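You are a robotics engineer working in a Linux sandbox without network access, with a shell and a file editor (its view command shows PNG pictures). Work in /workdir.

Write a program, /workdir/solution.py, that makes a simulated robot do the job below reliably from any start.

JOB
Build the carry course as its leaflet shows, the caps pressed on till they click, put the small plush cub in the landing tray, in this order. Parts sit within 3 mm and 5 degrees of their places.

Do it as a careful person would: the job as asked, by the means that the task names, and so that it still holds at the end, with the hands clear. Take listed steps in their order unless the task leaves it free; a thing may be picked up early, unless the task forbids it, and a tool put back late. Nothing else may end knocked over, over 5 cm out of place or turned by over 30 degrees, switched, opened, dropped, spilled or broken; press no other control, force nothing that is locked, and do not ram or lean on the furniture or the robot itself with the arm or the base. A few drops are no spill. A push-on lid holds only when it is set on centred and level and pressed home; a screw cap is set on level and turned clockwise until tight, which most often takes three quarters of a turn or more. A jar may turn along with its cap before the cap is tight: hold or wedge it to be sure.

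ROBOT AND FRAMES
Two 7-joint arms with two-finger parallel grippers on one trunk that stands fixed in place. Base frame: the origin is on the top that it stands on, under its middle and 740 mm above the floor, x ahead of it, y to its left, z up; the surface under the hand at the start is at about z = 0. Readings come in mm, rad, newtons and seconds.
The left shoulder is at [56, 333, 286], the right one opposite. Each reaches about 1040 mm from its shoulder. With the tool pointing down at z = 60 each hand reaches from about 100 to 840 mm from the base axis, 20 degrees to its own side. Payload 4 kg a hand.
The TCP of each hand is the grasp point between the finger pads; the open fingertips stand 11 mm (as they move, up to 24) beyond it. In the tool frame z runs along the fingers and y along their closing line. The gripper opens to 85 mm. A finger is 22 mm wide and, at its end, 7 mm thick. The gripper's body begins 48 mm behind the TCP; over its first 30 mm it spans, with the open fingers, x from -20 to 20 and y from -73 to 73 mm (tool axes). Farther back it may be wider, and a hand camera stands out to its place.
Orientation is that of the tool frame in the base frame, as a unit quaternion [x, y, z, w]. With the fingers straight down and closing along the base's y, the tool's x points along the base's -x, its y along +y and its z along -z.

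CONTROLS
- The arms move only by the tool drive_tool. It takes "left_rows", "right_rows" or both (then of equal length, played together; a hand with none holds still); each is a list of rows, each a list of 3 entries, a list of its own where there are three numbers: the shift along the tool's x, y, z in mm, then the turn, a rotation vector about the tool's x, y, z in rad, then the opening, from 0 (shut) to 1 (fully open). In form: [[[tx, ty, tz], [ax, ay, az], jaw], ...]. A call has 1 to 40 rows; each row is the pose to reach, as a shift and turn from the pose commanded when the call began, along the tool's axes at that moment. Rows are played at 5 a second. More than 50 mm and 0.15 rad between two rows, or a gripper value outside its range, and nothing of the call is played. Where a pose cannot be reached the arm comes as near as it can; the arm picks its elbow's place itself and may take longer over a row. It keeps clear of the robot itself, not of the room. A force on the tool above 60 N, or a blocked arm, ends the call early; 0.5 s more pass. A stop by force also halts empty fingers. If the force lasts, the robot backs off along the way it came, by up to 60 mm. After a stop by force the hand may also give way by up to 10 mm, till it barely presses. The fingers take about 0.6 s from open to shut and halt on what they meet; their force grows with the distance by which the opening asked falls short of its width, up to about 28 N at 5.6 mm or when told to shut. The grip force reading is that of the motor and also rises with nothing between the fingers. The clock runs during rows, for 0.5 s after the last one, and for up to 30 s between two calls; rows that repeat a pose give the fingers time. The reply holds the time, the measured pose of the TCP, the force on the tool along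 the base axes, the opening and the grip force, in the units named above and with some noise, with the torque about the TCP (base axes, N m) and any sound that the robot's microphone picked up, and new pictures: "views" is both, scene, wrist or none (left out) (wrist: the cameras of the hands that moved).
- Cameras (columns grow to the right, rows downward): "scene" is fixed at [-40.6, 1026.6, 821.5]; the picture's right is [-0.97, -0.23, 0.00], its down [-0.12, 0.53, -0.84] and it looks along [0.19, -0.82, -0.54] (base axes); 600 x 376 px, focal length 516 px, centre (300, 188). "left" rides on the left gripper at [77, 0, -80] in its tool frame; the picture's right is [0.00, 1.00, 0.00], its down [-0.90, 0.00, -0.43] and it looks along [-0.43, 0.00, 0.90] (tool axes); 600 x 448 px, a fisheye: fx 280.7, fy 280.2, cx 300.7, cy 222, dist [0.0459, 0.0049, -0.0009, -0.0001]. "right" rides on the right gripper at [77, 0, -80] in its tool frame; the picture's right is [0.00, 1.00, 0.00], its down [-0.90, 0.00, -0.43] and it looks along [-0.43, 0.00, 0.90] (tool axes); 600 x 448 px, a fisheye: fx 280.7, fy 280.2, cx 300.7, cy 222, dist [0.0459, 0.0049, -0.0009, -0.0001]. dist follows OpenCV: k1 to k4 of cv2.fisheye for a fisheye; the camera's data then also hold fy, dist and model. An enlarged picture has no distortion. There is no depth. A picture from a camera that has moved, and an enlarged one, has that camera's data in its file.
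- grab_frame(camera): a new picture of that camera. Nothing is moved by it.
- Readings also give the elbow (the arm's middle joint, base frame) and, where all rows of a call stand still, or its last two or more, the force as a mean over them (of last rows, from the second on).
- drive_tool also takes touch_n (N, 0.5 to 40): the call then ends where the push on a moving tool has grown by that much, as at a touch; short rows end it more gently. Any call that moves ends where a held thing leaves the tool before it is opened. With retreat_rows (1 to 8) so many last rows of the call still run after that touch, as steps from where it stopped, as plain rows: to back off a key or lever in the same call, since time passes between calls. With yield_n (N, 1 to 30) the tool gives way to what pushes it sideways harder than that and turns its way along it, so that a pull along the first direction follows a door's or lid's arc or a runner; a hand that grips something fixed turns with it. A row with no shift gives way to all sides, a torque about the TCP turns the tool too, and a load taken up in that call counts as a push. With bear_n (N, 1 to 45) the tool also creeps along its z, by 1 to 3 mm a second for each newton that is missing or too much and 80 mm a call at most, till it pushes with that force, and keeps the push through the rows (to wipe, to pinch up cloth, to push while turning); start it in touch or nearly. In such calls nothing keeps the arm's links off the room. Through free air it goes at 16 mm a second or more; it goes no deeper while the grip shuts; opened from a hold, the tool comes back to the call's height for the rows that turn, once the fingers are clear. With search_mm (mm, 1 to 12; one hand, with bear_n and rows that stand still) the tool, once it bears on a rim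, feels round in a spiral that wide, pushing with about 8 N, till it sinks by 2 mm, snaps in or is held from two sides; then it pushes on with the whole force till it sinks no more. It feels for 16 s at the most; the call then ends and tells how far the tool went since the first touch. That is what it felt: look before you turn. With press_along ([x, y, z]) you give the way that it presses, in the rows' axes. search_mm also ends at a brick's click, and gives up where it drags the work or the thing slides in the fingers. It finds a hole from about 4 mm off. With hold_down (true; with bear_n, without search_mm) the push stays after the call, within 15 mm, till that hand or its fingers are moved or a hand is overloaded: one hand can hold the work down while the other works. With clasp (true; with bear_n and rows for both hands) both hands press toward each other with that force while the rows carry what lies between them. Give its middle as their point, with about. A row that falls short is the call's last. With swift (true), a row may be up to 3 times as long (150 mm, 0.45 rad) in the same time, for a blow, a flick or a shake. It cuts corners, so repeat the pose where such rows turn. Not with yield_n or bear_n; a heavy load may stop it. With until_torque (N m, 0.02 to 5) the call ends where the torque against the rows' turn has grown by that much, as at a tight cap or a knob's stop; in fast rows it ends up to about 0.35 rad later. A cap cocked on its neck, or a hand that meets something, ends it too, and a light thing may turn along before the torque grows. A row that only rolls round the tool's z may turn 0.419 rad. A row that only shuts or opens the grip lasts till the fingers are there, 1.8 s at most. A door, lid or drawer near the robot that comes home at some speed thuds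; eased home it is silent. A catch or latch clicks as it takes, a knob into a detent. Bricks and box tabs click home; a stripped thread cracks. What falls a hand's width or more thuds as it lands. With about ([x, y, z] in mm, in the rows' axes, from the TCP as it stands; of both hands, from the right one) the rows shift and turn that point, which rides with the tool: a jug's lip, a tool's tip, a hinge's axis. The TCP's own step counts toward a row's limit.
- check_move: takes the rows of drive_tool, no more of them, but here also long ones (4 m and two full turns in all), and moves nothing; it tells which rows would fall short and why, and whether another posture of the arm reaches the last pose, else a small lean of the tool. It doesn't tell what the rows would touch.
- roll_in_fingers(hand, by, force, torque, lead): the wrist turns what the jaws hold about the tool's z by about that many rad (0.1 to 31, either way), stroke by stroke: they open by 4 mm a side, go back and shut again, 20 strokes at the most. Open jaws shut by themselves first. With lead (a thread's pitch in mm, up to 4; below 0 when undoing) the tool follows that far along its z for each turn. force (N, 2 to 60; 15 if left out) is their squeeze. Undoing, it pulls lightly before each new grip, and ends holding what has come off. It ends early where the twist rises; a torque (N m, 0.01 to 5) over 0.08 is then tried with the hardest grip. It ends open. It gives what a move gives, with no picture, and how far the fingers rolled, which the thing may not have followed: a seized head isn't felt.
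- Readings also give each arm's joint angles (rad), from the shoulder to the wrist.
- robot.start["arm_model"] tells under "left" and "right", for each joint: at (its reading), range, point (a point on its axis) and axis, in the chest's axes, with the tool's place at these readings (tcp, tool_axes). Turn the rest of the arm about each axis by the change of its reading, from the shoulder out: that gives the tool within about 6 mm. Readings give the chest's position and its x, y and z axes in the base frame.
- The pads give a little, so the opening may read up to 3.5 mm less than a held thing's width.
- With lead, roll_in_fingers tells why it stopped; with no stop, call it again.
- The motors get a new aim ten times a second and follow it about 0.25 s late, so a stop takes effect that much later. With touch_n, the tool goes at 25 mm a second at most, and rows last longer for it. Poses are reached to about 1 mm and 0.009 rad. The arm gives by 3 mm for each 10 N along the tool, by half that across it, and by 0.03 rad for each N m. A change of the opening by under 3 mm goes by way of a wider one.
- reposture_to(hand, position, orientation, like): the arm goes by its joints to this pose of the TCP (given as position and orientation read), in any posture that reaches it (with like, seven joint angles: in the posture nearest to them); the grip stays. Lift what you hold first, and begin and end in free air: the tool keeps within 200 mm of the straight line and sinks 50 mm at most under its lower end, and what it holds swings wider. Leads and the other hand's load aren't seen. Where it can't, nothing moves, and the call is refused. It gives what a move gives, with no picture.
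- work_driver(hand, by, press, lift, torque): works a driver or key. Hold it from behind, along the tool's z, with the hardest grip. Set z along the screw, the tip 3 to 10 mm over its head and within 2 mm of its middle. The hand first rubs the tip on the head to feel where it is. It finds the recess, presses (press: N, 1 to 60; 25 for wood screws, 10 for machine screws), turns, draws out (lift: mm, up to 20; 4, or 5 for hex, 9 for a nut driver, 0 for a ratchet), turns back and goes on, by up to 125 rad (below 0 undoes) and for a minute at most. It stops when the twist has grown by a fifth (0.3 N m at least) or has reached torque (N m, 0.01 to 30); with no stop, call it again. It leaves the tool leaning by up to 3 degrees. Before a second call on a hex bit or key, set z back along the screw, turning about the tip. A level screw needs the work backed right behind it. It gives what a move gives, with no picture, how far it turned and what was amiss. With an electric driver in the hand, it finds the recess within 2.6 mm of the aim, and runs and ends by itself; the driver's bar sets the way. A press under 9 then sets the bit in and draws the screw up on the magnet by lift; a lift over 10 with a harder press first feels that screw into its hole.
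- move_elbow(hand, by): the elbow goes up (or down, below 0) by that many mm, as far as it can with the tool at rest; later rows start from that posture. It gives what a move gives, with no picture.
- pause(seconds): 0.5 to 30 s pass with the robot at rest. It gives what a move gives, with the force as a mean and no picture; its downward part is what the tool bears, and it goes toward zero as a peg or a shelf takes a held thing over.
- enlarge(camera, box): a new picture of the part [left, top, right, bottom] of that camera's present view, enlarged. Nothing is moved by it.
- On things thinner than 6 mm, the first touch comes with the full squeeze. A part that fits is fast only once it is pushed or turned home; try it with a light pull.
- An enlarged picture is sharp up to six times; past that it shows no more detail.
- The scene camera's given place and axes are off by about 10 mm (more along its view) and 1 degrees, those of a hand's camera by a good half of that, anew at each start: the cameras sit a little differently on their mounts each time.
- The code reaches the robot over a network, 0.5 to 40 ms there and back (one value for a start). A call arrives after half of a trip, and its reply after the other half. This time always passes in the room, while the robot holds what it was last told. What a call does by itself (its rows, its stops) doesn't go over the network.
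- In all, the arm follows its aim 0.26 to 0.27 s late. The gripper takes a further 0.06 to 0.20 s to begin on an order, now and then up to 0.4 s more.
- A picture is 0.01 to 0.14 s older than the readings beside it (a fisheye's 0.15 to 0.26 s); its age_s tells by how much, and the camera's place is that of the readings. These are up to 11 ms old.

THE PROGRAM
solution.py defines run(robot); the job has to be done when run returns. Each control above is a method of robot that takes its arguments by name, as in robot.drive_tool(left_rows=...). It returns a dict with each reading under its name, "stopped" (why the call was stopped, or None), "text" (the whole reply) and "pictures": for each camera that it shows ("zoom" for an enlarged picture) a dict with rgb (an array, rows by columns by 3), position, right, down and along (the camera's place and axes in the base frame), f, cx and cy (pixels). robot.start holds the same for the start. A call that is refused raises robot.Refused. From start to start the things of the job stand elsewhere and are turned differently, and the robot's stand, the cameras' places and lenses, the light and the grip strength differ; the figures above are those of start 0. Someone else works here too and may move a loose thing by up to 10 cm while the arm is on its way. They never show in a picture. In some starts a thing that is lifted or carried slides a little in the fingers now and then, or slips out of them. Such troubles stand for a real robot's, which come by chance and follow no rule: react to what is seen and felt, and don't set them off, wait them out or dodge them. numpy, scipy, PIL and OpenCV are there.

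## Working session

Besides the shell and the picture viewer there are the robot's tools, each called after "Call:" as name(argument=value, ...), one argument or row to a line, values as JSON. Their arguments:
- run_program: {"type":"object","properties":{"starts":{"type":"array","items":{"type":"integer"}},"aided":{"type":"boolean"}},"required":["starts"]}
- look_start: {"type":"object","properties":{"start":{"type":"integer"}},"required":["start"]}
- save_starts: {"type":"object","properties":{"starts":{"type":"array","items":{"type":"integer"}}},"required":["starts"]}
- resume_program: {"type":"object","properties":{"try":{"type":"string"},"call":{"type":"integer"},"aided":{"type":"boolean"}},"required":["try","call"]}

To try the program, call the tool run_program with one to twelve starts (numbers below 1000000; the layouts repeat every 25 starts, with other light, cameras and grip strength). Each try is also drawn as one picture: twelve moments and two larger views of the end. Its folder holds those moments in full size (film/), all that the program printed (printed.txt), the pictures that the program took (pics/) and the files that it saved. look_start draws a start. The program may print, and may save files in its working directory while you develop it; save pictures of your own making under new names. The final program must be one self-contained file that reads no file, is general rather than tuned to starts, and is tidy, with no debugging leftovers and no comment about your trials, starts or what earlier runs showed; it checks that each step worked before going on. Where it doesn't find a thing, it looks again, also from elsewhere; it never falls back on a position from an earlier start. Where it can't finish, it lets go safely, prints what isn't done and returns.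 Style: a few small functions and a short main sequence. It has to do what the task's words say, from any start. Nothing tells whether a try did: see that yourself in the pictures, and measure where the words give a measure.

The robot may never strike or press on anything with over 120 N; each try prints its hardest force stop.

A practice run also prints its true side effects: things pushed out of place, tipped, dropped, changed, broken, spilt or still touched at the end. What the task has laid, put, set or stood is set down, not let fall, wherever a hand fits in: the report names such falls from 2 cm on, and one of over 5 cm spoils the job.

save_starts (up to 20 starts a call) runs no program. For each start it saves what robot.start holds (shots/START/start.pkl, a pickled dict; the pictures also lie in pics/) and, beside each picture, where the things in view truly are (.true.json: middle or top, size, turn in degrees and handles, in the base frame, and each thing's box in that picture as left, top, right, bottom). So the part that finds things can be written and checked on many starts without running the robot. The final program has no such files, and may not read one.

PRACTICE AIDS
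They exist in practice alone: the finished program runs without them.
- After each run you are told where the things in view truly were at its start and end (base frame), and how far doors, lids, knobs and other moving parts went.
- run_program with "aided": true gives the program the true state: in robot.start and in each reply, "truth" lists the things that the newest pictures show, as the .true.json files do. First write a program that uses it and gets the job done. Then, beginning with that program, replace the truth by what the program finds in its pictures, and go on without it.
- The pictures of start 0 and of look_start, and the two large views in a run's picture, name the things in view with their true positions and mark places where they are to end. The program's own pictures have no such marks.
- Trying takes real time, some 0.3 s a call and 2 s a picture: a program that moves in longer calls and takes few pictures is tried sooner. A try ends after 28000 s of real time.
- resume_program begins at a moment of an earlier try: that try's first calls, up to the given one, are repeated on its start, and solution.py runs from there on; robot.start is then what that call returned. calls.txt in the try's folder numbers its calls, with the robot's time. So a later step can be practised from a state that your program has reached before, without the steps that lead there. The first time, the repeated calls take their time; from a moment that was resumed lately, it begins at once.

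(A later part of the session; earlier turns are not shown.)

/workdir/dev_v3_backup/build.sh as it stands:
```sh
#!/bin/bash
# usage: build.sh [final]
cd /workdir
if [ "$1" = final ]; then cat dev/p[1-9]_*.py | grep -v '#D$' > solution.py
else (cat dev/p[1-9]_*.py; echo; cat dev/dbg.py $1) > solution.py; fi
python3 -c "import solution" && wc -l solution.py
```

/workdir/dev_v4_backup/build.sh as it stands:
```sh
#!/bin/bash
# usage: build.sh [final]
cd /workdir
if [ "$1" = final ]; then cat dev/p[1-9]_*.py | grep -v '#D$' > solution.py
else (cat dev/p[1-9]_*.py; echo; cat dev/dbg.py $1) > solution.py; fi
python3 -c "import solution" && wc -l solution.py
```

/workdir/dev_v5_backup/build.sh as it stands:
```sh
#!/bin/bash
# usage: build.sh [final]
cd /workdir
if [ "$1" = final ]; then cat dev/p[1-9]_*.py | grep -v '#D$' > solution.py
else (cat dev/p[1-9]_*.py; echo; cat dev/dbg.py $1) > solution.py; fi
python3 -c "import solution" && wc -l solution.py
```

```bash
cd /workdir; cat dev/p5_scene.py
```

```text
# ---------------------------------------------------------------------------- finding things

# High places to look from: side, x, y and heading.
USUAL = {"left": ("left", 400, 150, np.pi), "right": ("right", 400, -150, np.pi)}
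LOOKOUTS = [*USUAL.values(), ("right", 300, -430, np.pi), ("left", 250, 130, np.pi), ("left", 330, 450, np.pi),
            ("right", 200, 60, 2.5), ("left", 60, 640, -1.9), ("left", 480, 330, np.pi), ("right", 480, -330, np.pi)]
HIGH = 350
LYING_ABOUT = (*BOOKS, BAR, CAP, TRAY, CUB)


def thorough_fit(views, kind, guesses, slack):
    """The best fit from the guesses; while it is poor, it is tried again from poses round about."""
    pose, share = best_fit(views, kind, guesses, slack)
    for _ in range(2):
        others = [other for other in (pose @ mixup for mixup in kind.mixups) if other[2, 2] > pose[2, 2] - 1
                  and (slack is LOOSE or np.allclose(other[2], pose[2]))]
        if others and share < 0.75:
            pose, share = best_fit(views, kind, others, slack, reach=4)
    return pose, share


def locate(arm, kind, guesses, sure):
    """Just how a thing lies, from two high views and some guesses; None if it is not there."""
    points, start = np.vstack([kind.points(guess) for guess in guesses]), arm.aim
    views = [arm.look(points)]
    first, share = best_fit(views, kind, guesses, LOOSE)
    note("  first", kind.name, guesses[0], first, share)  #D
    if share < LIKELY or views[0].in_sight(kind.points(first)) < 0.7:
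        return None
    arm.move(level(-80, 80 * arm.sign) @ start, 40)
    views.append(arm.look(points))
    arm.move(start, 40)
    ray = views[0].eye()[:3, 3] - first[:3, 3]
    nearer = [level(*ray / ray[2] * rise) @ first for rise in (-14, 0, 14, 28)]
    propped, share = thorough_fit(views, kind, guesses + nearer, LOOSE)
    resting, resting_share = thorough_fit(views, kind, guesses, FLAT)
    note("located", kind.name, propped, share, resting, resting_share)  #D
    alike = abs(kind.points(propped) - kind.points(resting)).max() < 6
    if resting_share > sure and (alike or resting_share > 0.78 * share):
        return resting
    return propped if share > sure and kind.points(propped)[:, 2].min() > -5 else None


class Bench:
    """The two arms, and the things that they have seen on the table."""

    def __init__(self, robot):
        self.arms = {side: Arm(robot, side) for side in ("right", "left")}
        self.things = []
        self.strictness = 1         # how closely a pattern has to match; less in a second search

    def waiting(self, kind):
        return [thing for thing in self.things if thing.kind is kind and not thing.seated]

    def board(self):
        return self.waiting(BOARD)[0].pose

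    def all_known(self, kind):
        return sum(thing.kind is kind for thing in self.things) == kind.count

    def record(self, kind, pose):
        """Take a thing into the list, in place of the nearest one known or else the one seen longest ago."""
        known = self.waiting(kind)
        same = [thing for thing in known if apart(thing.pose, pose) < 18]
        if same or self.all_known(kind):
            self.things.remove((same + known)[0])
        self.things.append(Thing(kind, pose))
        return self.things[-1]

    def solids(self, without=None):
        return [TABLE] + ROBOT_SOLIDS + [s for thing in self.things if thing is not without for s in thing.solids()]

    def park(self, arm):
        arm.go_high(downward(290, 480 * arm.sign, HIGH, np.pi), self.solids())

    def go_to(self, side, x, y, yaw):
        for arm in self.arms.values():
            if arm.side != side:
                self.park(arm)
        self.arms[side].go_high(downward(x, y, HIGH, yaw), self.solids())
        return self.arms[side]

    def call(self, arm):
        self.go_to(*USUAL[arm.side])

    def floor(self, pose):
        """The height of what lies under a pose: the board or the table."""
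        on_board = any((abs(apply(inv(board.pose), pose[:3, 3])[:2]) < (90, 210)).all()
                       for board in self.waiting(BOARD))
        return 16 * on_board

    def screens(self, kind):
        """What hides the table and could be taken for a thing of that kind."""
        tall = [thing for thing in self.things if thing.kind is LEAFLET or thing.seated and thing.kind is not TRAY]
        return ROBOT_SOLIDS + [solid for thing in tall if kind is not LEAFLET for solid in thing.solids()]

    def spots(self, view, kind):
        """Places on the table or the board at which a view seems to show a thing of that kind."""
        least = kind.score * (self.strictness if kind.holds else 1)
        return (pose for floor in (0, 16) for pose in matches(view, kind, least, floor, self.screens(kind))
                if floor == (self.floor(pose) if kind.holds else 0) and apart(view.eye(), pose) < kind.sight)

    def notice(self, view, kind):
        """Bring the list of things of one kind up to date with a view."""
        missing = kind.count - sum(thing.kind is kind and thing.seated for thing in self.things)
        fits = (best_fit([view], kind, [spot], FLAT) if kind.shapes else (spot, 1) for spot in self.spots(view, kind))
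        seen = [self.record(kind, pose) for pose, _ in islice((f for f in fits if f[1] > kind.sure), missing)]
        for thing in seen: note("sight", kind.name, thing.pose)  #D
        return seen

    def survey(self, lookout, kinds):
        """Look at the table from a high place, and note where the things of those kinds are."""
        arm = self.go_to(*lookout)
        view = arm.look()
        view.balance()
        for kind in kinds:
            self.notice(view, kind)
        return arm, view

    def search(self, arm, view, kind, hints):
        """Look closely at each place where a thing of that kind may be, and give the first that is there."""
        if not (kind.shapes and kind.holds):
            return next(iter(self.notice(view, kind)), None)
        hinted = [([hint], FAIRLY_SURE) for hint in hints]
        known = [([thing.pose], FAIRLY_SURE) for thing in self.waiting(kind)[::-1]]
        spots = (([spot @ rest for rest in kind.rests], kind.sure) for spot in self.spots(view, kind))
        trusted = kind is not CAP and self.all_known(kind)
        for guesses, sure in chain(hinted, *((known, spots) if trusted else (spots, known))):
            pose = locate(arm, kind, guesses, sure)
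            if pose is not None and all(apart(pose, thing.pose) > 9 for thing in self.things if thing.seated):
                return self.record(kind, pose)
        return None

    def find(self, kind, side="left", hints=()):
        """Look from one high place after another till a thing of that kind is found."""
        first = min(LOOKOUTS, key=lambda lookout: norm(hints[0][:2, 3] - lookout[1:3])) if hints else USUAL[side]
        for self.strictness, lookout in product((1, 0.7), sorted(LOOKOUTS, key=lambda lookout: lookout is not first)):
            thing = self.search(*self.survey(lookout, LYING_ABOUT if kind.holds else ()), kind, hints)
            if thing:
                return thing
        raise Trouble(f"the {kind.name} was not found")


def calibrate(bench, arm):
    """Learn how the hand camera sits, and just where the board is, from four views of it."""
    bench.find(LEAFLET, arm.side)
    board = bench.find(BOARD, arm.side)
    bench.call(arm)
    views = [arm.look(BOARD.points(board.pose))]
    for along, height, turn in ((-110, 170, -1.5), (0, 100, 0), (70, 200, 1.5)):
        spot = board.pose @ level(y=along * arm.sign)
        arm.travel(downward(*spot[:2, 3], height, arm.azimuth(spot) + np.pi + turn * arm.sign), bench.solids())
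        views.append(arm.look(apply(spot, block((-90, 90), (-90, 90), (16,)))))
    arm.board = board.pose
    for reach in (20, 8, 4):
        arm.board, share = best_fit(views, BOARD, [arm.board], FLAT + LENS, reach=reach)
    note("calibrated", arm.side, arm.board, share, (arm.camera.error * [1, 1, 1, 1e3, 1e3, 1e3, 1e3]), arm.camera.gain)  #D
    if share < 0.7:
        raise Trouble(f"the {arm.side} camera could not be calibrated on the board")
    board.pose = arm.board


# ---------------------------------------------------------------------------- choosing a grip

TILTS = np.radians([0] + [sense * tilt for tilt in (12, 24, 36, 46, 56, 70, 90) for sense in (-1, 1)])
LEANS = [(0, 0, 0)] + [lean for angle in (0.3, -0.3, 0.65, -0.65) for lean in ((angle, 0, 0), (0, angle, 0))]


def hover(kind, pose):
    """Where the hand waits before a grip and after it."""
    return backed(pose, 85 if kind in (POST, CUB) else 60)


def lifted(pose):
    return backed(raised(pose, 28), 32)


def above_seat(kind, pose):
    return raised(pose, kind.depth + kind.sag + 26)


@cache
def grips(kind):
    """Tool poses on a part, each with its opening and with how much less well it holds."""
    found = [(grip, opening, 5) for grip in kind.slants for opening in kind.openings]
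    for (x, y, yaw), tilt, (rank, tip) in product(kind.holds, TILTS, enumerate(kind.tip_heights)):
        grip = backed(downward(x, y, tip + 10 * np.cos(tilt) + 11 * abs(np.sin(tilt)), yaw, tilt), 14)
        aside = abs(y if kind is TRAY else x) * (1 if kind.alike is ROUND else 0.08)
        edge_on = 10 * max(tilt, 0) * (kind is TRAY)        # for the camera
        if room([inv(grip)], kind.balls(level()), [PALM]).min() > 2:
            found += [(grip, opening, 3 * rank + 1.5 * narrow + aside + edge_on)
                      for narrow, opening in enumerate(kind.openings)]
    return found


def awkwardness(arm, kind, pose, opening, solids):
    """How tight a pose is for the hand, the arm's reach and its wrist; infinite if it can't be."""
    waiting, tilt = hover(kind, pose), np.arccos(np.clip(-pose[2, 2], -1, 1))
    if tilt > 0.87:
        return np.inf
    slack, roll = arm.slack([pose, waiting, raised(lifted(pose), 30)]), abs(arm.roll_at(pose))
    if slack < 0 or roll > 2.85:
        return np.inf
    poses = [pose, backed(pose, 15), backed(pose, 35), waiting, lifted(pose), raised(waiting, 70)]
    clear = room(poses, hand_balls(opening, kind.width), solids).min(0)
    if clear.min() < 0.5:
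        return np.inf
    return np.maximum(20 / (clear + 1) - 0.6, 0).sum() + 40 / (slack + 10) + 2 * max(roll - 1.8, 0) + 3 * tilt


def best_end(arm, kind, seats, grip, solids):
    """Of several poses for a held thing, the one that suits the hand best, with its cost."""
    costs = [awkwardness(arm, kind, pose, kind.release, solids) + 0.3 * abs(arm.roll_at(pose))
             if pose[2, 2] < 0 else np.inf for pose in np.array(seats) @ grip]
    return min(costs), seats[np.argmin(costs)]


def plans(arm, thing, seats, solids):
    """Ways for an arm to take a thing to one of the seats: (cost, grip, opening, seat), the best first."""
    kind, found = thing.kind, []
    picks = [(cost + 6 * arm.tries_at(thing.pose @ grip) + awkwardness(arm, kind, thing.pose @ grip, opening, solids),
              grip, opening) for grip, opening, cost in grips(kind)]
    for cost, grip, opening in sorted((pick for pick in picks if pick[0] < np.inf), key=lambda pick: pick[0])[:60]:
        extra, end = best_end(arm, kind, seats, grip, solids)
        if extra < np.inf:
            found.append((cost + extra, grip, opening, end))
    return sorted(found, key=lambda plan: plan[0])


def choose(bench, thing, seats):
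    """The best arm, grip, opening and end pose for which the whole way is clear and in reach, if any.

    The seats are given in the board's frame.
    """
    kind, solids = thing.kind, bench.solids(without=thing)
    ends = np.array([seat @ level(yaw=yaw) for seat in seats for yaw in kind.alike])
    offers = {arm: plans(arm, thing, arm.board @ ends, solids) for arm in bench.arms.values()}
    note("offers", [(a.side, len(o), round(float(o[0][0]), 1) if o else None) for a, o in offers.items()])  #D
    for arm in sorted((arm for arm in offers if offers[arm]),
                      key=lambda arm: offers[arm][0][0] + 2 * (apart(arm.pose, thing.pose) > 600)):
        bench.call(arm)
        for cost, grip, opening, end in offers[arm][:30]:
            pose = thing.pose @ grip
            there = next(arm.routes(arm.aim, hover(kind, pose), arm.roll, hand_balls(opening), bench.solids()), None)
            carry = next(arm.routes(lifted(pose), above_seat(kind, end @ grip), arm.roll_at(pose),
                                    loaded_balls(kind, grip), solids), None)
            if there and carry and arm.can_follow(there + [pose] * 2 + carry + [end @ grip]):
                note("chosen", arm.side, cost, pose, end @ grip, opening)  #D
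                return arm, grip, opening, end
            note("   no", cost, pose, bool(there), bool(carry))  #D
    return None


def ease(kind, pose, walls):
    """How much room a thing has there, above all for fingers that come from above."""
    poses = sorted((pose @ grip for grip, _, _ in grips(kind)), key=lambda pose: pose[2, 2])[:120]
    for_fingers = room(poses, hand_balls(kind.openings[0]), walls).min(1).max()
    return min(for_fingers, 15) + 0.4 * min(room([pose], kind.balls(level()), walls).min(), 40)


def shoves(bench, thing):
    """Ways to push or drag a thing into the open with shut fingers: (cost, arm, first pose, last pose, dragged)."""
    kind, solids, balls = thing.kind, bench.solids(without=thing), thing.kind.balls(thing.pose)
    bottom, top = (balls[:, 2] - balls[:, 3]).min(), (balls[:, 2] + balls[:, 3]).max()
    walls = [(pose, half, radius) for pose, half, radius in solids if pose[2, 3] + half[2] + radius > bottom + 5]
    before = ease(kind, thing.pose, walls)
    shares = (0.3, 0.5, 0.73, 1) if top - bottom < 20 else (0.3, 0.5, 0.73) if top - bottom < 70 else ()
    for yaw, stroke in product(turns(15), (15, 30, 50)):
        way = [level(*distance * level(yaw=yaw)[:3, 0]) for distance in np.linspace(0, stroke, 6)]
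        free, gain = room(way, balls, walls).min(1), ease(kind, way[-1] @ thing.pose, walls) - before
        if free.min() < min(free[0], 0) - kind.give or gain < 2:
            continue
        for arm, share, sense, lean in product(bench.arms.values(), shares, (0, np.pi), LEANS):
            line = level(*balls.mean(0)[:2], bottom + share * (top - bottom), yaw)
            along, aside, _ = apply(inv(line), balls[:, :3]).T
            behind = -6 if share == 1 else (along - balls[:, 3])[abs(aside) < 12 + balls[:, 3]].min() - 16
            first = line @ frame((behind, 0, 11 * norm(lean)), lean) @ downward(0, 0, 24, sense)
            last = level(*(stroke + 5) * line[:3, 0]) @ first
            tight = max(awkwardness(arm, kind, pose, 0, solids) for pose in (first, last))
            yield tight + 8 * share + 20 * norm(lean) - gain, arm, first, last, share == 1
```

```bash
cd /workdir; cat dev/p6_job.py; cat dev/dbg.py; cat dev/lg.sh
```

```text
# ---------------------------------------------------------------------------- the job

IN_FINGERS = (1, 0.3, 4, 0.02, 0.04, 0.01)      # how far a guess at a held part may be off, in the tool's axes
IN_SEAT = (2, 2, 2, 0.02, 0.02, 0.02)
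PERCHES = ((0.55, -0.14), (0.55, 0.14), (1, 0))     # how a part may rest on top of its seat: rise and roll
NUDGES = [(0, 0)] * 3 + [(radius * np.cos(a), radius * np.sin(a)) for radius in (1.1, 2) for a in turns(72)]
STEPS = ([(POST, seat) for seat in POST_SEATS] + [(BAR, BAR_SEAT)] + [(CAP, seat) for seat in CAP_SEATS]
         + [(TRAY, TRAY_SEAT), (CUB, CUB_SEAT)])


def measure(arm, kind, guesses, slack, pivot=None, sure=LIKELY):
    """A thing's pose from a close look, or None if it does not show where it is thought to be."""
    if kind is CUB:
        return next(matches(arm.look(), CUB, 0.5, guesses[0][2, 3], near=guesses[0]), None)
    pose, share = best_fit([arm.look(kind.points(guesses[0]))], kind, guesses, slack, pivot, reach=8)
    note("measure", kind.name, guesses[0], "->", pose, share)  #D
    return pose if share > sure else None


def confirm(arm, thing, within):
    """Make sure that a thing still lies where it did, and note its place more exactly."""
    found = measure(arm, thing.kind, [thing.pose], FLAT)
    if found is None or apart(found, thing.pose) > within + 6 * (thing.kind is CUB):
        raise Trouble(f"the {thing.kind.name} is no longer where it was")
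    thing.pose = found


def grasp(bench, arm, thing, grip, opening):
    """Go to a thing and close the fingers on it."""
    kind = thing.kind
    arm.tried.append(thing.pose @ grip)
    arm.set_opening(opening)
    arm.travel(hover(kind, thing.pose @ grip), bench.solids())
    confirm(arm, thing, 6)
    pose = thing.pose @ grip
    arm.settle(backed(hover(kind, pose), -15))
    arm.move(arm.aim @ level(z=apart(arm.pose, pose)), 4, touch_n=4)
    if apart(arm.pose, pose) > 5:
        raise Cramped(f"the fingers met something on their way to the {kind.name}")
    if kind.shapes:
        confirm(arm, thing, 3)
    arm.set_opening(kind.shut)
    arm.held, arm.grip = kind, inv(thing.pose) @ arm.pose
    aside = (inv(grip) @ arm.grip)[1, 3]
    arm.grip = arm.grip @ level(y=-aside)
    note("gripped", arm.pose, arm.gap, arm.squeeze, aside)  #D
    bench.things.remove(thing)


def lift(arm):
    clear = raised(arm.aim, 28)
    arm.drive(between(arm.aim, clear, 6) + between(clear, lifted(arm.aim), 12))


def on_spigot(grip):
    return apply(grip, [(-11, 0, 24), (11, 0, 24)])[:, 2].min() > 104


def regauge(arm):
    """Measure how the held part sits in the fingers; it may have slid down or swung."""
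    kind, pads = arm.held, arm.pose @ level(z=14)
    swings = (0,) if kind in (CAP, CUB) else (0, -0.1, 0.1, -0.2, 0.2, -0.3, 0.3, -0.4, 0.4)
    guesses = [pads @ frame(turn=(0, swing, 0)) @ level(z=-14) @ inv(arm.grip) @ level(z=-slide)
               for swing in swings for slide in range(0, kind.sag + 16, 5)]
    if kind is POST:
        guesses = [guess for guess in guesses if on_spigot(inv(guess) @ arm.pose) == (arm.gap < 12)] or guesses
    found = measure(arm, kind, guesses, IN_FINGERS, pads)
    if found is None:
        raise Trouble(f"the {kind.name} does not show in the fingers")
    arm.grip = inv(found) @ arm.pose


def doubt(arm):
    """By how much the height of the held part may be misjudged."""
    return 12 if arm.held is POST and on_spigot(arm.grip) else 6 if arm.held is TRAY else 2.5


def insert(bench, arm, seat):
    """Lower the held part into its seat by touch; while it stays on the rim, measure and try again."""
    kind = arm.held
    for nudge in NUDGES:
        regauge(arm)
        pose = level(*nudge) @ seat @ arm.grip
        if room([pose], hand_balls(kind.width), bench.solids()).min() < -3:
            break
        entry = raised(pose, kind.depth + doubt(arm))
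        arm.move(raised(entry, max(arm.aim[2, 3] - entry[2, 3], 0)), 5, touch_n=6)
        arm.settle(entry)
        note("entry", pose, arm.pose)  #D
        entered = raised(arm.aim, -5 - doubt(arm))
        arm.drive(between(arm.aim, entered, 1.5) + between(entered, raised(entered, -kind.depth - 12), 4), touch_n=6)
        if arm.pose[2, 3] < pose[2, 3] + kind.depth - doubt(arm) - 1.5 and press_home(arm, pose[2, 3]):
            return
        arm.move(raised(arm.aim, 8 + max(entry[2, 3] - arm.aim[2, 3], 0)), 8)
    raise Trouble(f"the {kind.name} does not go into its place")


def press_home(arm, height):
    """Push a cap on till it clicks, another part till the hand is down at that height; tells whether it is."""
    def home(within):
        return "snap" in arm.heard if arm.held is CAP else arm.pose[2, 3] < height + within

    if not home(1.5):
        arm.move(raised(arm.aim, height - arm.pose[2, 3] - 10), 2, touch_n=25 if arm.held is CAP else 12)
    return home(doubt(arm))


def in_place(kind, pose, seat):
    """Whether a part sits in its seat, or the cub lies within the tray's walls."""
    if kind is CUB:
        balls = CUB.balls(inv(seat) @ pose)
        return (abs(balls[:, :2]) + balls[:, 3:] < (80, 60)).all()
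    return apart(pose @ kind.solids[0][0], seat @ kind.solids[0][0]) < 4


def lay_down(bench, arm, seat):
    """Lower the soft cub till the tray bears it."""
    arm.settle(raised(seat @ arm.grip, CUB.depth + 15))
    arm.move(raised(seat @ arm.grip, -2), 5, touch_n=7)
    if apart(arm.pose, seat @ arm.grip) > 22:
        raise Trouble("the cub does not go down into the tray")


def place(bench, arm, seat):
    """Carry the held thing to its seat, put it in, let go and see that it sits there."""
    kind = arm.held
    if kind is not CUB and in_place(kind, arm.pose @ inv(arm.grip), seat):      # it has dropped in by itself
        press_home(arm, arm.pose[2, 3] - 2)
    else:
        lift(arm)
        arm.travel(above_seat(kind, seat @ arm.grip), bench.solids())
        (lay_down if kind is CUB else insert)(bench, arm, seat)
    arm.set_opening(kind.release)
    arm.move(hover(kind, arm.aim), 12)
    perched = [seat @ frame((0, 0, kind.depth * rise), (roll, 0, 0)) for rise, roll in PERCHES]
    found = measure(arm, kind, [seat, *perched], IN_SEAT, sure=kind.sure)
    note("seated", found)  #D
    if found is None or not in_place(kind, found, seat):
        raise Trouble(f"the {kind.name} does not sit in its place")
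    bench.things.append(Thing(kind, seat, seated=True))


def free_spots(bench, kind, near, rest):
    """Poses in the board's frame in which a thing could rest well away from all else; near and open ones first."""
    board = bench.board()
    places = chain(product((-190, -140, -80, -20, 40), range(-360, 361, 60)), product([150], range(-180, 181, 60)))
    spots = np.array([level(x, y, 0, yaw) @ rest for (x, y), yaw in product(places, ROUND)])
    clear = room(board @ spots, kind.balls(level()), bench.solids()[1:]).min(1)
    costs = norm((board @ spots - near)[:, :2, 3], axis=1) - 3 * np.minimum(clear, 80)
    return [spots[i] for i in np.argsort(costs) if clear[i] > 35]


def let_go(bench, arm, spot=None):
    """Set down what the hand still holds, on a free spot if it gets there, and draw back."""
    with suppress(Trouble):
        if arm.held:
            arm.move(raised(arm.aim, 40), 6)
            with suppress(Trouble):
                regauge(arm)
        if arm.held and spot is None:
            spots = (arm.board @ spot for spot in free_spots(bench, arm.held, arm.pose, level()))
            spot = next((s for s in spots if best_end(arm, arm.held, [s], arm.grip, bench.solids()[1:])[0] < 8), None)
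        if arm.held and spot is not None:
            arm.travel(raised(spot @ arm.grip, 35 + arm.held.sag), bench.solids())
    with suppress(Trouble):
        if arm.held:
            arm.move(raised(arm.aim, -arm.aim[2, 3]), 3, touch_n=4)
            bench.record(arm.held, arm.pose @ inv(arm.grip))
    with suppress(Trouble):
        arm.set_opening(max(arm.opening, arm.gap + (40 if arm.held is CUB else 14)))
        if arm.pose[2, 3] < HIGH - 100:
            arm.move(backed(arm.aim, 50), 12, touch_n=15)


def next_move(bench, thing, seat):
    """A plan that takes a thing to its seat or, if it has to be turned over first, onto a free spot."""
    kind, side = thing.kind, round(1 - thing.pose[2, 2])
    if side and kind.righted:
        return choose(bench, thing, free_spots(bench, kind, thing.pose, kind.righted[side - 1])[:48])
    return choose(bench, thing, [seat])


def detour(bench, thing, seat):
    """A plan that lays a thing on a free spot from which its next move can be made."""
    kind, solids = thing.kind, bench.solids(without=thing)
    if any(plans(arm, thing, [thing.pose], solids) for arm in bench.arms.values()):
        rest = min(kind.rests, key=lambda rest: abs(rest[2, 2] - thing.pose[2, 2]))
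        for spot in free_spots(bench, kind, thing.pose, rest)[:80]:
            plan = next_move(bench, Thing(kind, bench.board() @ spot), seat) and choose(bench, thing, [spot])
            if plan:
                return plan
    return None


def shove(bench, thing):
    """Push or drag a thing slowly out of a corner in which the fingers cannot get round it."""
    ways = [way for way in shoves(bench, thing) if way[0] < np.inf]
    if not ways:
        bench.things.remove(thing)
        raise Trouble(f"no hand can get at the {thing.kind.name}")
    _, arm, first, last, dragged = min(ways, key=lambda way: way[0])
    note("shove", _, first, last, dragged)  #D
    bench.call(arm)
    arm.set_opening(0)
    arm.travel(backed(first, 60), bench.solids())
    if thing.kind.shapes:
        confirm(arm, thing, 6)
    arm.settle(backed(first, 25))
    arm.move(backed(arm.aim, -25 - 6 * dragged), 3, touch_n=4)
    bench.things.remove(thing)
    last, left = arm.aim @ inv(first) @ last, np.inf
    if dragged:
        arm.move(last, 3, bear_n=5)
    else:
        while arm.move(last, 2, touch_n=35) and apart(arm.pose, last) < left - 0.5:     # while it gives way
            left = apart(arm.pose, last)
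    arm.move(backed(arm.aim, 60), 10)


def install(bench, kind, seat):
    """Get one thing into its seat, beginning anew when something goes wrong."""
    hints, cramped = [], False
    for _ in range(24):
        thing = bench.find(kind, "right" if kind is TRAY else "left", hints)
        try:
            plan = None if cramped else next_move(bench, thing, seat) or detour(bench, thing, seat)
            hints, cramped = [], False
            if not plan and kind is CUB and in_place(kind, thing.pose, bench.board() @ seat):
                return None
            if not plan:
                shove(bench, thing)
                continue
            arm, grip, opening, end = plan
            grasp(bench, arm, thing, grip, opening)
            if apart(end, arm.board @ seat) < 1:
                hints = [end, thing.pose]
                return place(bench, arm, end)
            lift(arm)
            let_go(bench, arm, end)
        except Trouble as trouble:
            print(f"{trouble}; trying again")
            cramped = isinstance(trouble, Cramped)
            for arm in bench.arms.values():
                let_go(bench, arm)
    raise Trouble(f"the {kind.name} could not be put in its place")


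def run(robot):
    robot = Spy(robot)  #D
    bench, done = Bench(robot), 0
    try:
        for arm in bench.arms.values():
            calibrate(bench, arm)
            bench.survey(USUAL[arm.side], LYING_ABOUT)
        holder = bench.find(HOLDER)
        bench.things += [Thing(POST, holder.pose @ hole) for hole in HOLDER_HOLES]
        for kind, seat in STEPS:
            install(bench, kind, seat)
            done += 1
        print("The course is built and the cub lies in the tray.")
    except (Trouble, robot.Refused) as trouble:
        print(f"Stopped: {trouble}. Not done:", ", ".join(kind.name for kind, _ in STEPS[done:]))
    for arm in bench.arms.values():
        with suppress(Trouble, robot.Refused):
            if arm.held:
                let_go(bench, arm)
            bench.park(arm)
def show(T): return f'({T[0,3]:.1f},{T[1,3]:.1f},{T[2,3]:.1f} y{np.degrees(heading(T)):.1f} t{np.degrees(np.arccos(np.clip(abs(T[2,2]),0,1))):.1f})'
CALLS=[0,0.0,0]
def note(*a):
    print(f'[{CALLS[0]} {CALLS[1]:.0f}s]',*[show(x) if isinstance(x,np.ndarray) and x.shape==(4,4) else (np.round(np.array(x,float),2).tolist() if isinstance(x,(np.ndarray,float,np.floating)) else x) for x in a],file=LOG(),flush=True)
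_LOG=[]
def LOG():
    import sys
    if not CALLS[0]: return sys.stdout
    if not _LOG: _LOG.append(open('log.txt','w'))
    return _LOG[0]
_print=print
def print(*a,**k):
    _print(*a,**k)
    if 'file' not in k and CALLS[0]: _print(f'[{CALLS[0]} {CALLS[1]:.0f}s] !!!!',*a,file=LOG(),flush=True)
class Spy:
    def __init__(s,r): s.r=r; s.start=r.start; s.Refused=r.Refused; s.old={}
    def __getattr__(s,name):
        def call(**kw):
            CALLS[0]+=1
            r=getattr(s.r,name)(**kw)
            CALLS[1]=r.get('time',CALLS[1])
            h=kw.get('hand') or ('left' if 'left_rows' in kw else 'right')
            if (name=='drive_tool' and (r['stopped'] or len(kw)>1 or r.get('heard'))):
                note('  ',name[:5],h,{k:v for k,v in kw.items() if k in('touch_n','bear_n','search_mm')},r[h+'_position'],'F',r[h+'_force'],'gap',r[h+'_finger_gap'],(r['stopped'] or '')[11:80],r.get('heard',''))
            return r
        return call

import pickle as _pk
FITS=[];_PICS={}
_fit=fit; _best=best_fit
def _log(views,kind,**k):
    if all('dist' not in v.data for v in views) and CALLS[0]:
        for v in views:
            if not hasattr(v,'_p'): v._p={**v.data,'rgb':cv2.imencode('.jpg',v.data['rgb'],[1,95,cv2.IMWRITE_JPEG_SAMPLING_FACTOR,cv2.IMWRITE_JPEG_SAMPLING_FACTOR_444])[1],'blank':getattr(v,'_b',[])}
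        FITS.append(dict(call=CALLS[0],kind=kind.name,pics=[v._p for v in views],gain=views[0].camera.gain,error=views[0].camera.error.copy(),**k))
        _pk.dump(FITS,open('fits.pkl','wb'))
def best_fit(views,kind,guesses,slack,pivot=None,reach=None):
    out=_best(views,kind,guesses,slack,pivot,reach)
    _log(views,kind,guesses=guesses,guess=guesses[0],slack=slack,pivot=pivot,reach=reach,out=out)
    return out
_blank=View.blank
def _bl(s,c): s._b=getattr(s,'_b',[])+[c]; _blank(s,c)
View.blank=_bl
#!/bin/bash
# lg.sh RUN [pattern]: the notable lines of a run's logs
for d in /workdir/runs/$1*; do echo "== $(basename $d)"; grep -E "${2:-!!!!|shove|thud|check}" $d/log.txt | cut -c1-${W:-170}; done
```

```bash
cd /workdir; dev/build.sh; cp -r dev dev_v6_backup; ls runs | tail -20; W=200 dev/lg.sh 032_65 '!!!!|shove|sight cub|offers|chosen' | head -120
```

```text
1352 solution.py
030_start218
030_start219
031_start204
031_start205
031_start206
031_start207
031_start208
031_start209
031_start211
031_start212
031_start213
031_start228
031_start238
031_start241
032_start228
032_start234
032_start54
032_start57
032_start65
032_start67
== 032_65*grep: /workdir/runs/032_65*/log.txt: No such file or directory
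```

```bash
cd /workdir; cat dev/x14.py; ls runs/032_65* runs/032_67* | head -40
```

```text
DROPS={'cub':3}
PICK=[0,1,2,5,6]
_rng=[];_done={}
_travel=Arm.travel
_install=install
def install(bench,kind,seat):
    _done['now']=DROPS.get(kind.name,0); DROPS[kind.name]=0
    try: _install(bench,kind,seat)
    except Trouble as t: print('FAILED',t)
def travel(self,end,solids):
    if not (self.held and _done.get('now')): return _travel(self,end,solids)
    _done['now']-=1
    if not _rng: _rng.append(np.random.default_rng(int(self.robot.start['pictures']['left']['rgb'].sum())))
    route=next(self.routes(self.aim,end,self.roll,self.balls(),solids),None)
    if not route or len(route)<3: return _travel(self,end,solids)
    near=[i for i,p in enumerate(route[:-1]) if abs(p[1,3])<75] or list(range(len(route)-1))
    k=int(_rng[0].choice(near)); rows=self.rows((route+[route[-1]]*6)[:k+5])
    for row in rows[self.side+'_rows'][k:k+2]: row[2]=min((self.gap+(50 if self.held is CUB else 14))/85,1)
    rep=self.robot.drive_tool(**rows); self.read(rep); self.aim=self.pose
    note('DROPPED',self.held.name,route[k]@inv(self.grip),rep.get('heard'))
    self.drive([self.aim]*2)
    return _travel(self,end,solids)
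Arm.travel=travel
STEPS=[STEPS[i] for i in PICK]ls: cannot access 'runs/032_65*': No such file or directory
ls: cannot access 'runs/032_67*': No such file or directory
```

```bash
cd /workdir; W=200 dev/lg.sh 032_start65 '!!!!|shove|sight cub|chosen|DROPPED' | tail -90; ls runs/032_start65
```

```text
[154 215s] chosen left 9.3 (240.2,346.1,31.4 y-179.2 t24.0) (326.3,0.6,152.4 y179.7 t24.0) 38
[166 232s] !!!! the crossbar is not in the fingers; trying again
[178 253s] sight cub (321.0,123.0,16.0 y96.0 t0.0)
[193 277s] chosen left 9.09 (253.6,357.6,30.8 y-179.4 t12.0) (323.6,0.7,151.8 y179.7 t12.0) 38
[205 292s] !!!! the crossbar is not in the fingers; trying again
[216 312s] sight cub (321.0,123.0,16.0 y102.0 t0.0)
[229 337s] chosen left 9.74 (269.2,362.1,30.8 y-175.0 t12.0) (338.6,0.6,151.8 y179.7 t12.0) 38
[242 353s] !!!! the crossbar is not in the fingers; trying again
[253 372s] sight cub (321.0,123.0,16.0 y102.0 t0.0)
[266 398s] chosen left 10.59 (245.2,366.4,31.4 y177.9 t24.0) (311.3,0.7,152.4 y179.7 t24.0) 38
[299 442s] sight cub (324.0,126.0,16.0 y84.0 t0.0)
[309 459s] sight cub (324.0,129.0,16.0 y96.0 t0.0)
[326 484s] chosen left 8.29 (250.1,-308.6,34.8 y-1.0 t12.0) (296.7,-197.7,50.8 y179.7 t12.0) 26
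[358 531s] sight cub (324.0,129.0,16.0 y96.0 t0.0)
[358 531s] sight cub (324.0,129.0,16.0 y96.0 t0.0)
[359 531s] chosen left 10.06 (325.3,117.1,56.0 y-84.0 t0.0) (320.1,-112.3,60.0 y89.7 t0.0) 85
[370 558s] DROPPED cub (341.5,-65.0,179.8 y-45.9 t0.0) None
[371 558s] !!!! the cub is not in the fingers; trying again
[382 575s] sight cub (279.0,-96.0,16.0 y-0.0 t0.0)
[382 575s] sight cub (279.0,-96.0,16.0 y-0.0 t0.0)
[383 575s] chosen right 31.45 (272.7,-96.0,68.4 y180.0 t24.0) (320.7,-119.1,72.4 y90.0 t24.0) 56
[389 584s] !!!! the cub is no longer where it was; trying again
[400 602s] sight cub (279.0,-111.0,16.0 y-6.0 t0.0)
[400 602s] sight cub (279.0,-111.0,16.0 y-6.0 t0.0)
[400 602s] shove -8.7 (340.6,-126.5,74.4 y165.0 t0.0) (287.5,-112.3,74.4 y165.0 t0.0) False
[415 633s] sight cub (297.0,-84.0,16.0 y-18.0 t0.0)
[415 633s] sight cub (297.0,-84.0,16.0 y-18.0 t0.0)
[415 633s] shove -3.34 (223.9,-85.9,62.0 y180.0 t0.0) (243.9,-85.9,62.0 y180.0 t0.0) False
[429 662s] sight cub (297.0,-84.0,16.0 y-18.0 t0.0)
[429 662s] sight cub (297.0,-84.0,16.0 y-18.0 t0.0)
[429 662s] shove -3.34 (223.9,-85.9,62.0 y180.0 t0.0) (243.9,-85.9,62.0 y180.0 t0.0) False
[443 690s] sight cub (297.0,-84.0,16.0 y-18.0 t0.0)
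[443 690s] sight cub (297.0,-84.0,16.0 y-18.0 t0.0)
[443 690s] shove -3.34 (223.9,-85.9,62.0 y180.0 t0.0) (243.9,-85.9,62.0 y180.0 t0.0) False
[457 720s] sight cub (297.0,-84.0,16.0 y-18.0 t0.0)
[457 720s] sight cub (297.0,-84.0,16.0 y-18.0 t0.0)
[457 720s] shove -3.34 (223.9,-85.9,62.0 y180.0 t0.0) (243.9,-85.9,62.0 y180.0 t0.0) False
[471 750s] sight cub (297.0,-84.0,16.0 y-18.0 t0.0)
[471 750s] sight cub (297.0,-84.0,16.0 y-18.0 t0.0)
[471 750s] shove -3.34 (223.9,-85.9,62.0 y180.0 t0.0) (243.9,-85.9,62.0 y180.0 t0.0) False
[485 779s] sight cub (297.0,-84.0,16.0 y-18.0 t0.0)
[485 779s] sight cub (297.0,-84.0,16.0 y-18.0 t0.0)
[485 779s] shove -3.34 (223.9,-85.9,62.0 y180.0 t0.0) (243.9,-85.9,62.0 y180.0 t0.0) False
[499 808s] sight cub (297.0,-84.0,16.0 y-18.0 t0.0)
[499 808s] sight cub (297.0,-84.0,16.0 y-18.0 t0.0)
[499 808s] shove -3.34 (223.9,-85.9,62.0 y180.0 t0.0) (243.9,-85.9,62.0 y180.0 t0.0) False
[513 837s] sight cub (297.0,-84.0,16.0 y-18.0 t0.0)
[513 837s] sight cub (297.0,-84.0,16.0 y-18.0 t0.0)
[513 837s] shove -3.34 (223.9,-85.9,62.0 y180.0 t0.0) (243.9,-85.9,62.0 y180.0 t0.0) False
[528 868s] sight cub (297.0,-84.0,16.0 y-18.0 t0.0)
[528 868s] sight cub (297.0,-84.0,16.0 y-18.0 t0.0)
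[528 868s] shove -3.34 (223.9,-85.9,62.0 y180.0 t0.0) (243.9,-85.9,62.0 y180.0 t0.0) False
[542 898s] sight cub (297.0,-84.0,16.0 y-18.0 t0.0)
[542 898s] sight cub (297.0,-84.0,16.0 y-18.0 t0.0)
[542 898s] shove -3.34 (223.9,-85.9,62.0 y180.0 t0.0) (243.9,-85.9,62.0 y180.0 t0.0) False
[556 927s] sight cub (297.0,-84.0,16.0 y-18.0 t0.0)
[556 927s] sight cub (297.0,-84.0,16.0 y-18.0 t0.0)
[556 927s] shove -3.34 (223.9,-85.9,62.0 y180.0 t0.0) (243.9,-85.9,62.0 y180.0 t0.0) False
[571 959s] sight cub (297.0,-84.0,16.0 y-18.0 t0.0)
[571 959s] sight cub (297.0,-84.0,16.0 y-18.0 t0.0)
[571 959s] shove -3.34 (223.9,-85.9,62.0 y180.0 t0.0) (243.9,-85.9,62.0 y180.0 t0.0) False
[586 990s] sight cub (297.0,-84.0,16.0 y-18.0 t0.0)
[586 990s] sight cub (297.0,-84.0,16.0 y-18.0 t0.0)
[586 990s] shove -3.34 (223.9,-85.9,62.0 y180.0 t0.0) (243.9,-85.9,62.0 y180.0 t0.0) False
[601 1020s] sight cub (297.0,-84.0,16.0 y-18.0 t0.0)
[601 1020s] sight cub (297.0,-84.0,16.0 y-18.0 t0.0)
[601 1020s] shove -3.34 (223.9,-85.9,62.0 y180.0 t0.0) (243.9,-85.9,62.0 y180.0 t0.0) False
[615 1049s] sight cub (297.0,-84.0,16.0 y-18.0 t0.0)
[615 1049s] sight cub (297.0,-84.0,16.0 y-18.0 t0.0)
[615 1049s] shove -3.34 (223.9,-85.9,62.0 y180.0 t0.0) (243.9,-85.9,62.0 y180.0 t0.0) False
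[630 1080s] sight cub (297.0,-84.0,16.0 y-18.0 t0.0)
[630 1080s] sight cub (297.0,-84.0,16.0 y-18.0 t0.0)
[630 1080s] shove -3.34 (223.9,-85.9,62.0 y180.0 t0.0) (243.9,-85.9,62.0 y180.0 t0.0) False
[644 1110s] sight cub (297.0,-84.0,16.0 y-18.0 t0.0)
[644 1110s] sight cub (297.0,-84.0,16.0 y-18.0 t0.0)
[644 1110s] shove -3.34 (223.9,-85.9,62.0 y180.0 t0.0) (243.9,-85.9,62.0 y180.0 t0.0) False
[658 1139s] sight cub (297.0,-84.0,16.0 y-18.0 t0.0)
[658 1139s] sight cub (297.0,-84.0,16.0 y-18.0 t0.0)
[658 1139s] shove -3.34 (223.9,-85.9,62.0 y180.0 t0.0) (243.9,-85.9,62.0 y180.0 t0.0) False
[673 1169s] sight cub (297.0,-84.0,16.0 y-18.0 t0.0)
[673 1169s] sight cub (297.0,-84.0,16.0 y-18.0 t0.0)
[673 1169s] shove -3.34 (223.9,-85.9,62.0 y180.0 t0.0) (243.9,-85.9,62.0 y180.0 t0.0) False
[688 1199s] sight cub (297.0,-84.0,16.0 y-18.0 t0.0)
[688 1199s] sight cub (297.0,-84.0,16.0 y-18.0 t0.0)
[688 1199s] shove -3.34 (223.9,-85.9,62.0 y180.0 t0.0) (243.9,-85.9,62.0 y180.0 t0.0) False
[703 1229s] sight cub (297.0,-84.0,16.0 y-18.0 t0.0)
[703 1229s] sight cub (297.0,-84.0,16.0 y-18.0 t0.0)
[703 1229s] shove -3.34 (223.9,-85.9,62.0 y180.0 t0.0) (243.9,-85.9,62.0 y180.0 t0.0) False
[711 1254s] !!!! FAILED the cub could not be put in its place
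[711 1254s] !!!! The course is built and the cub lies in the tray.
calls.txt
film
film.png
fits.pkl
log.txt
pics
printed.txt
solution.py
```

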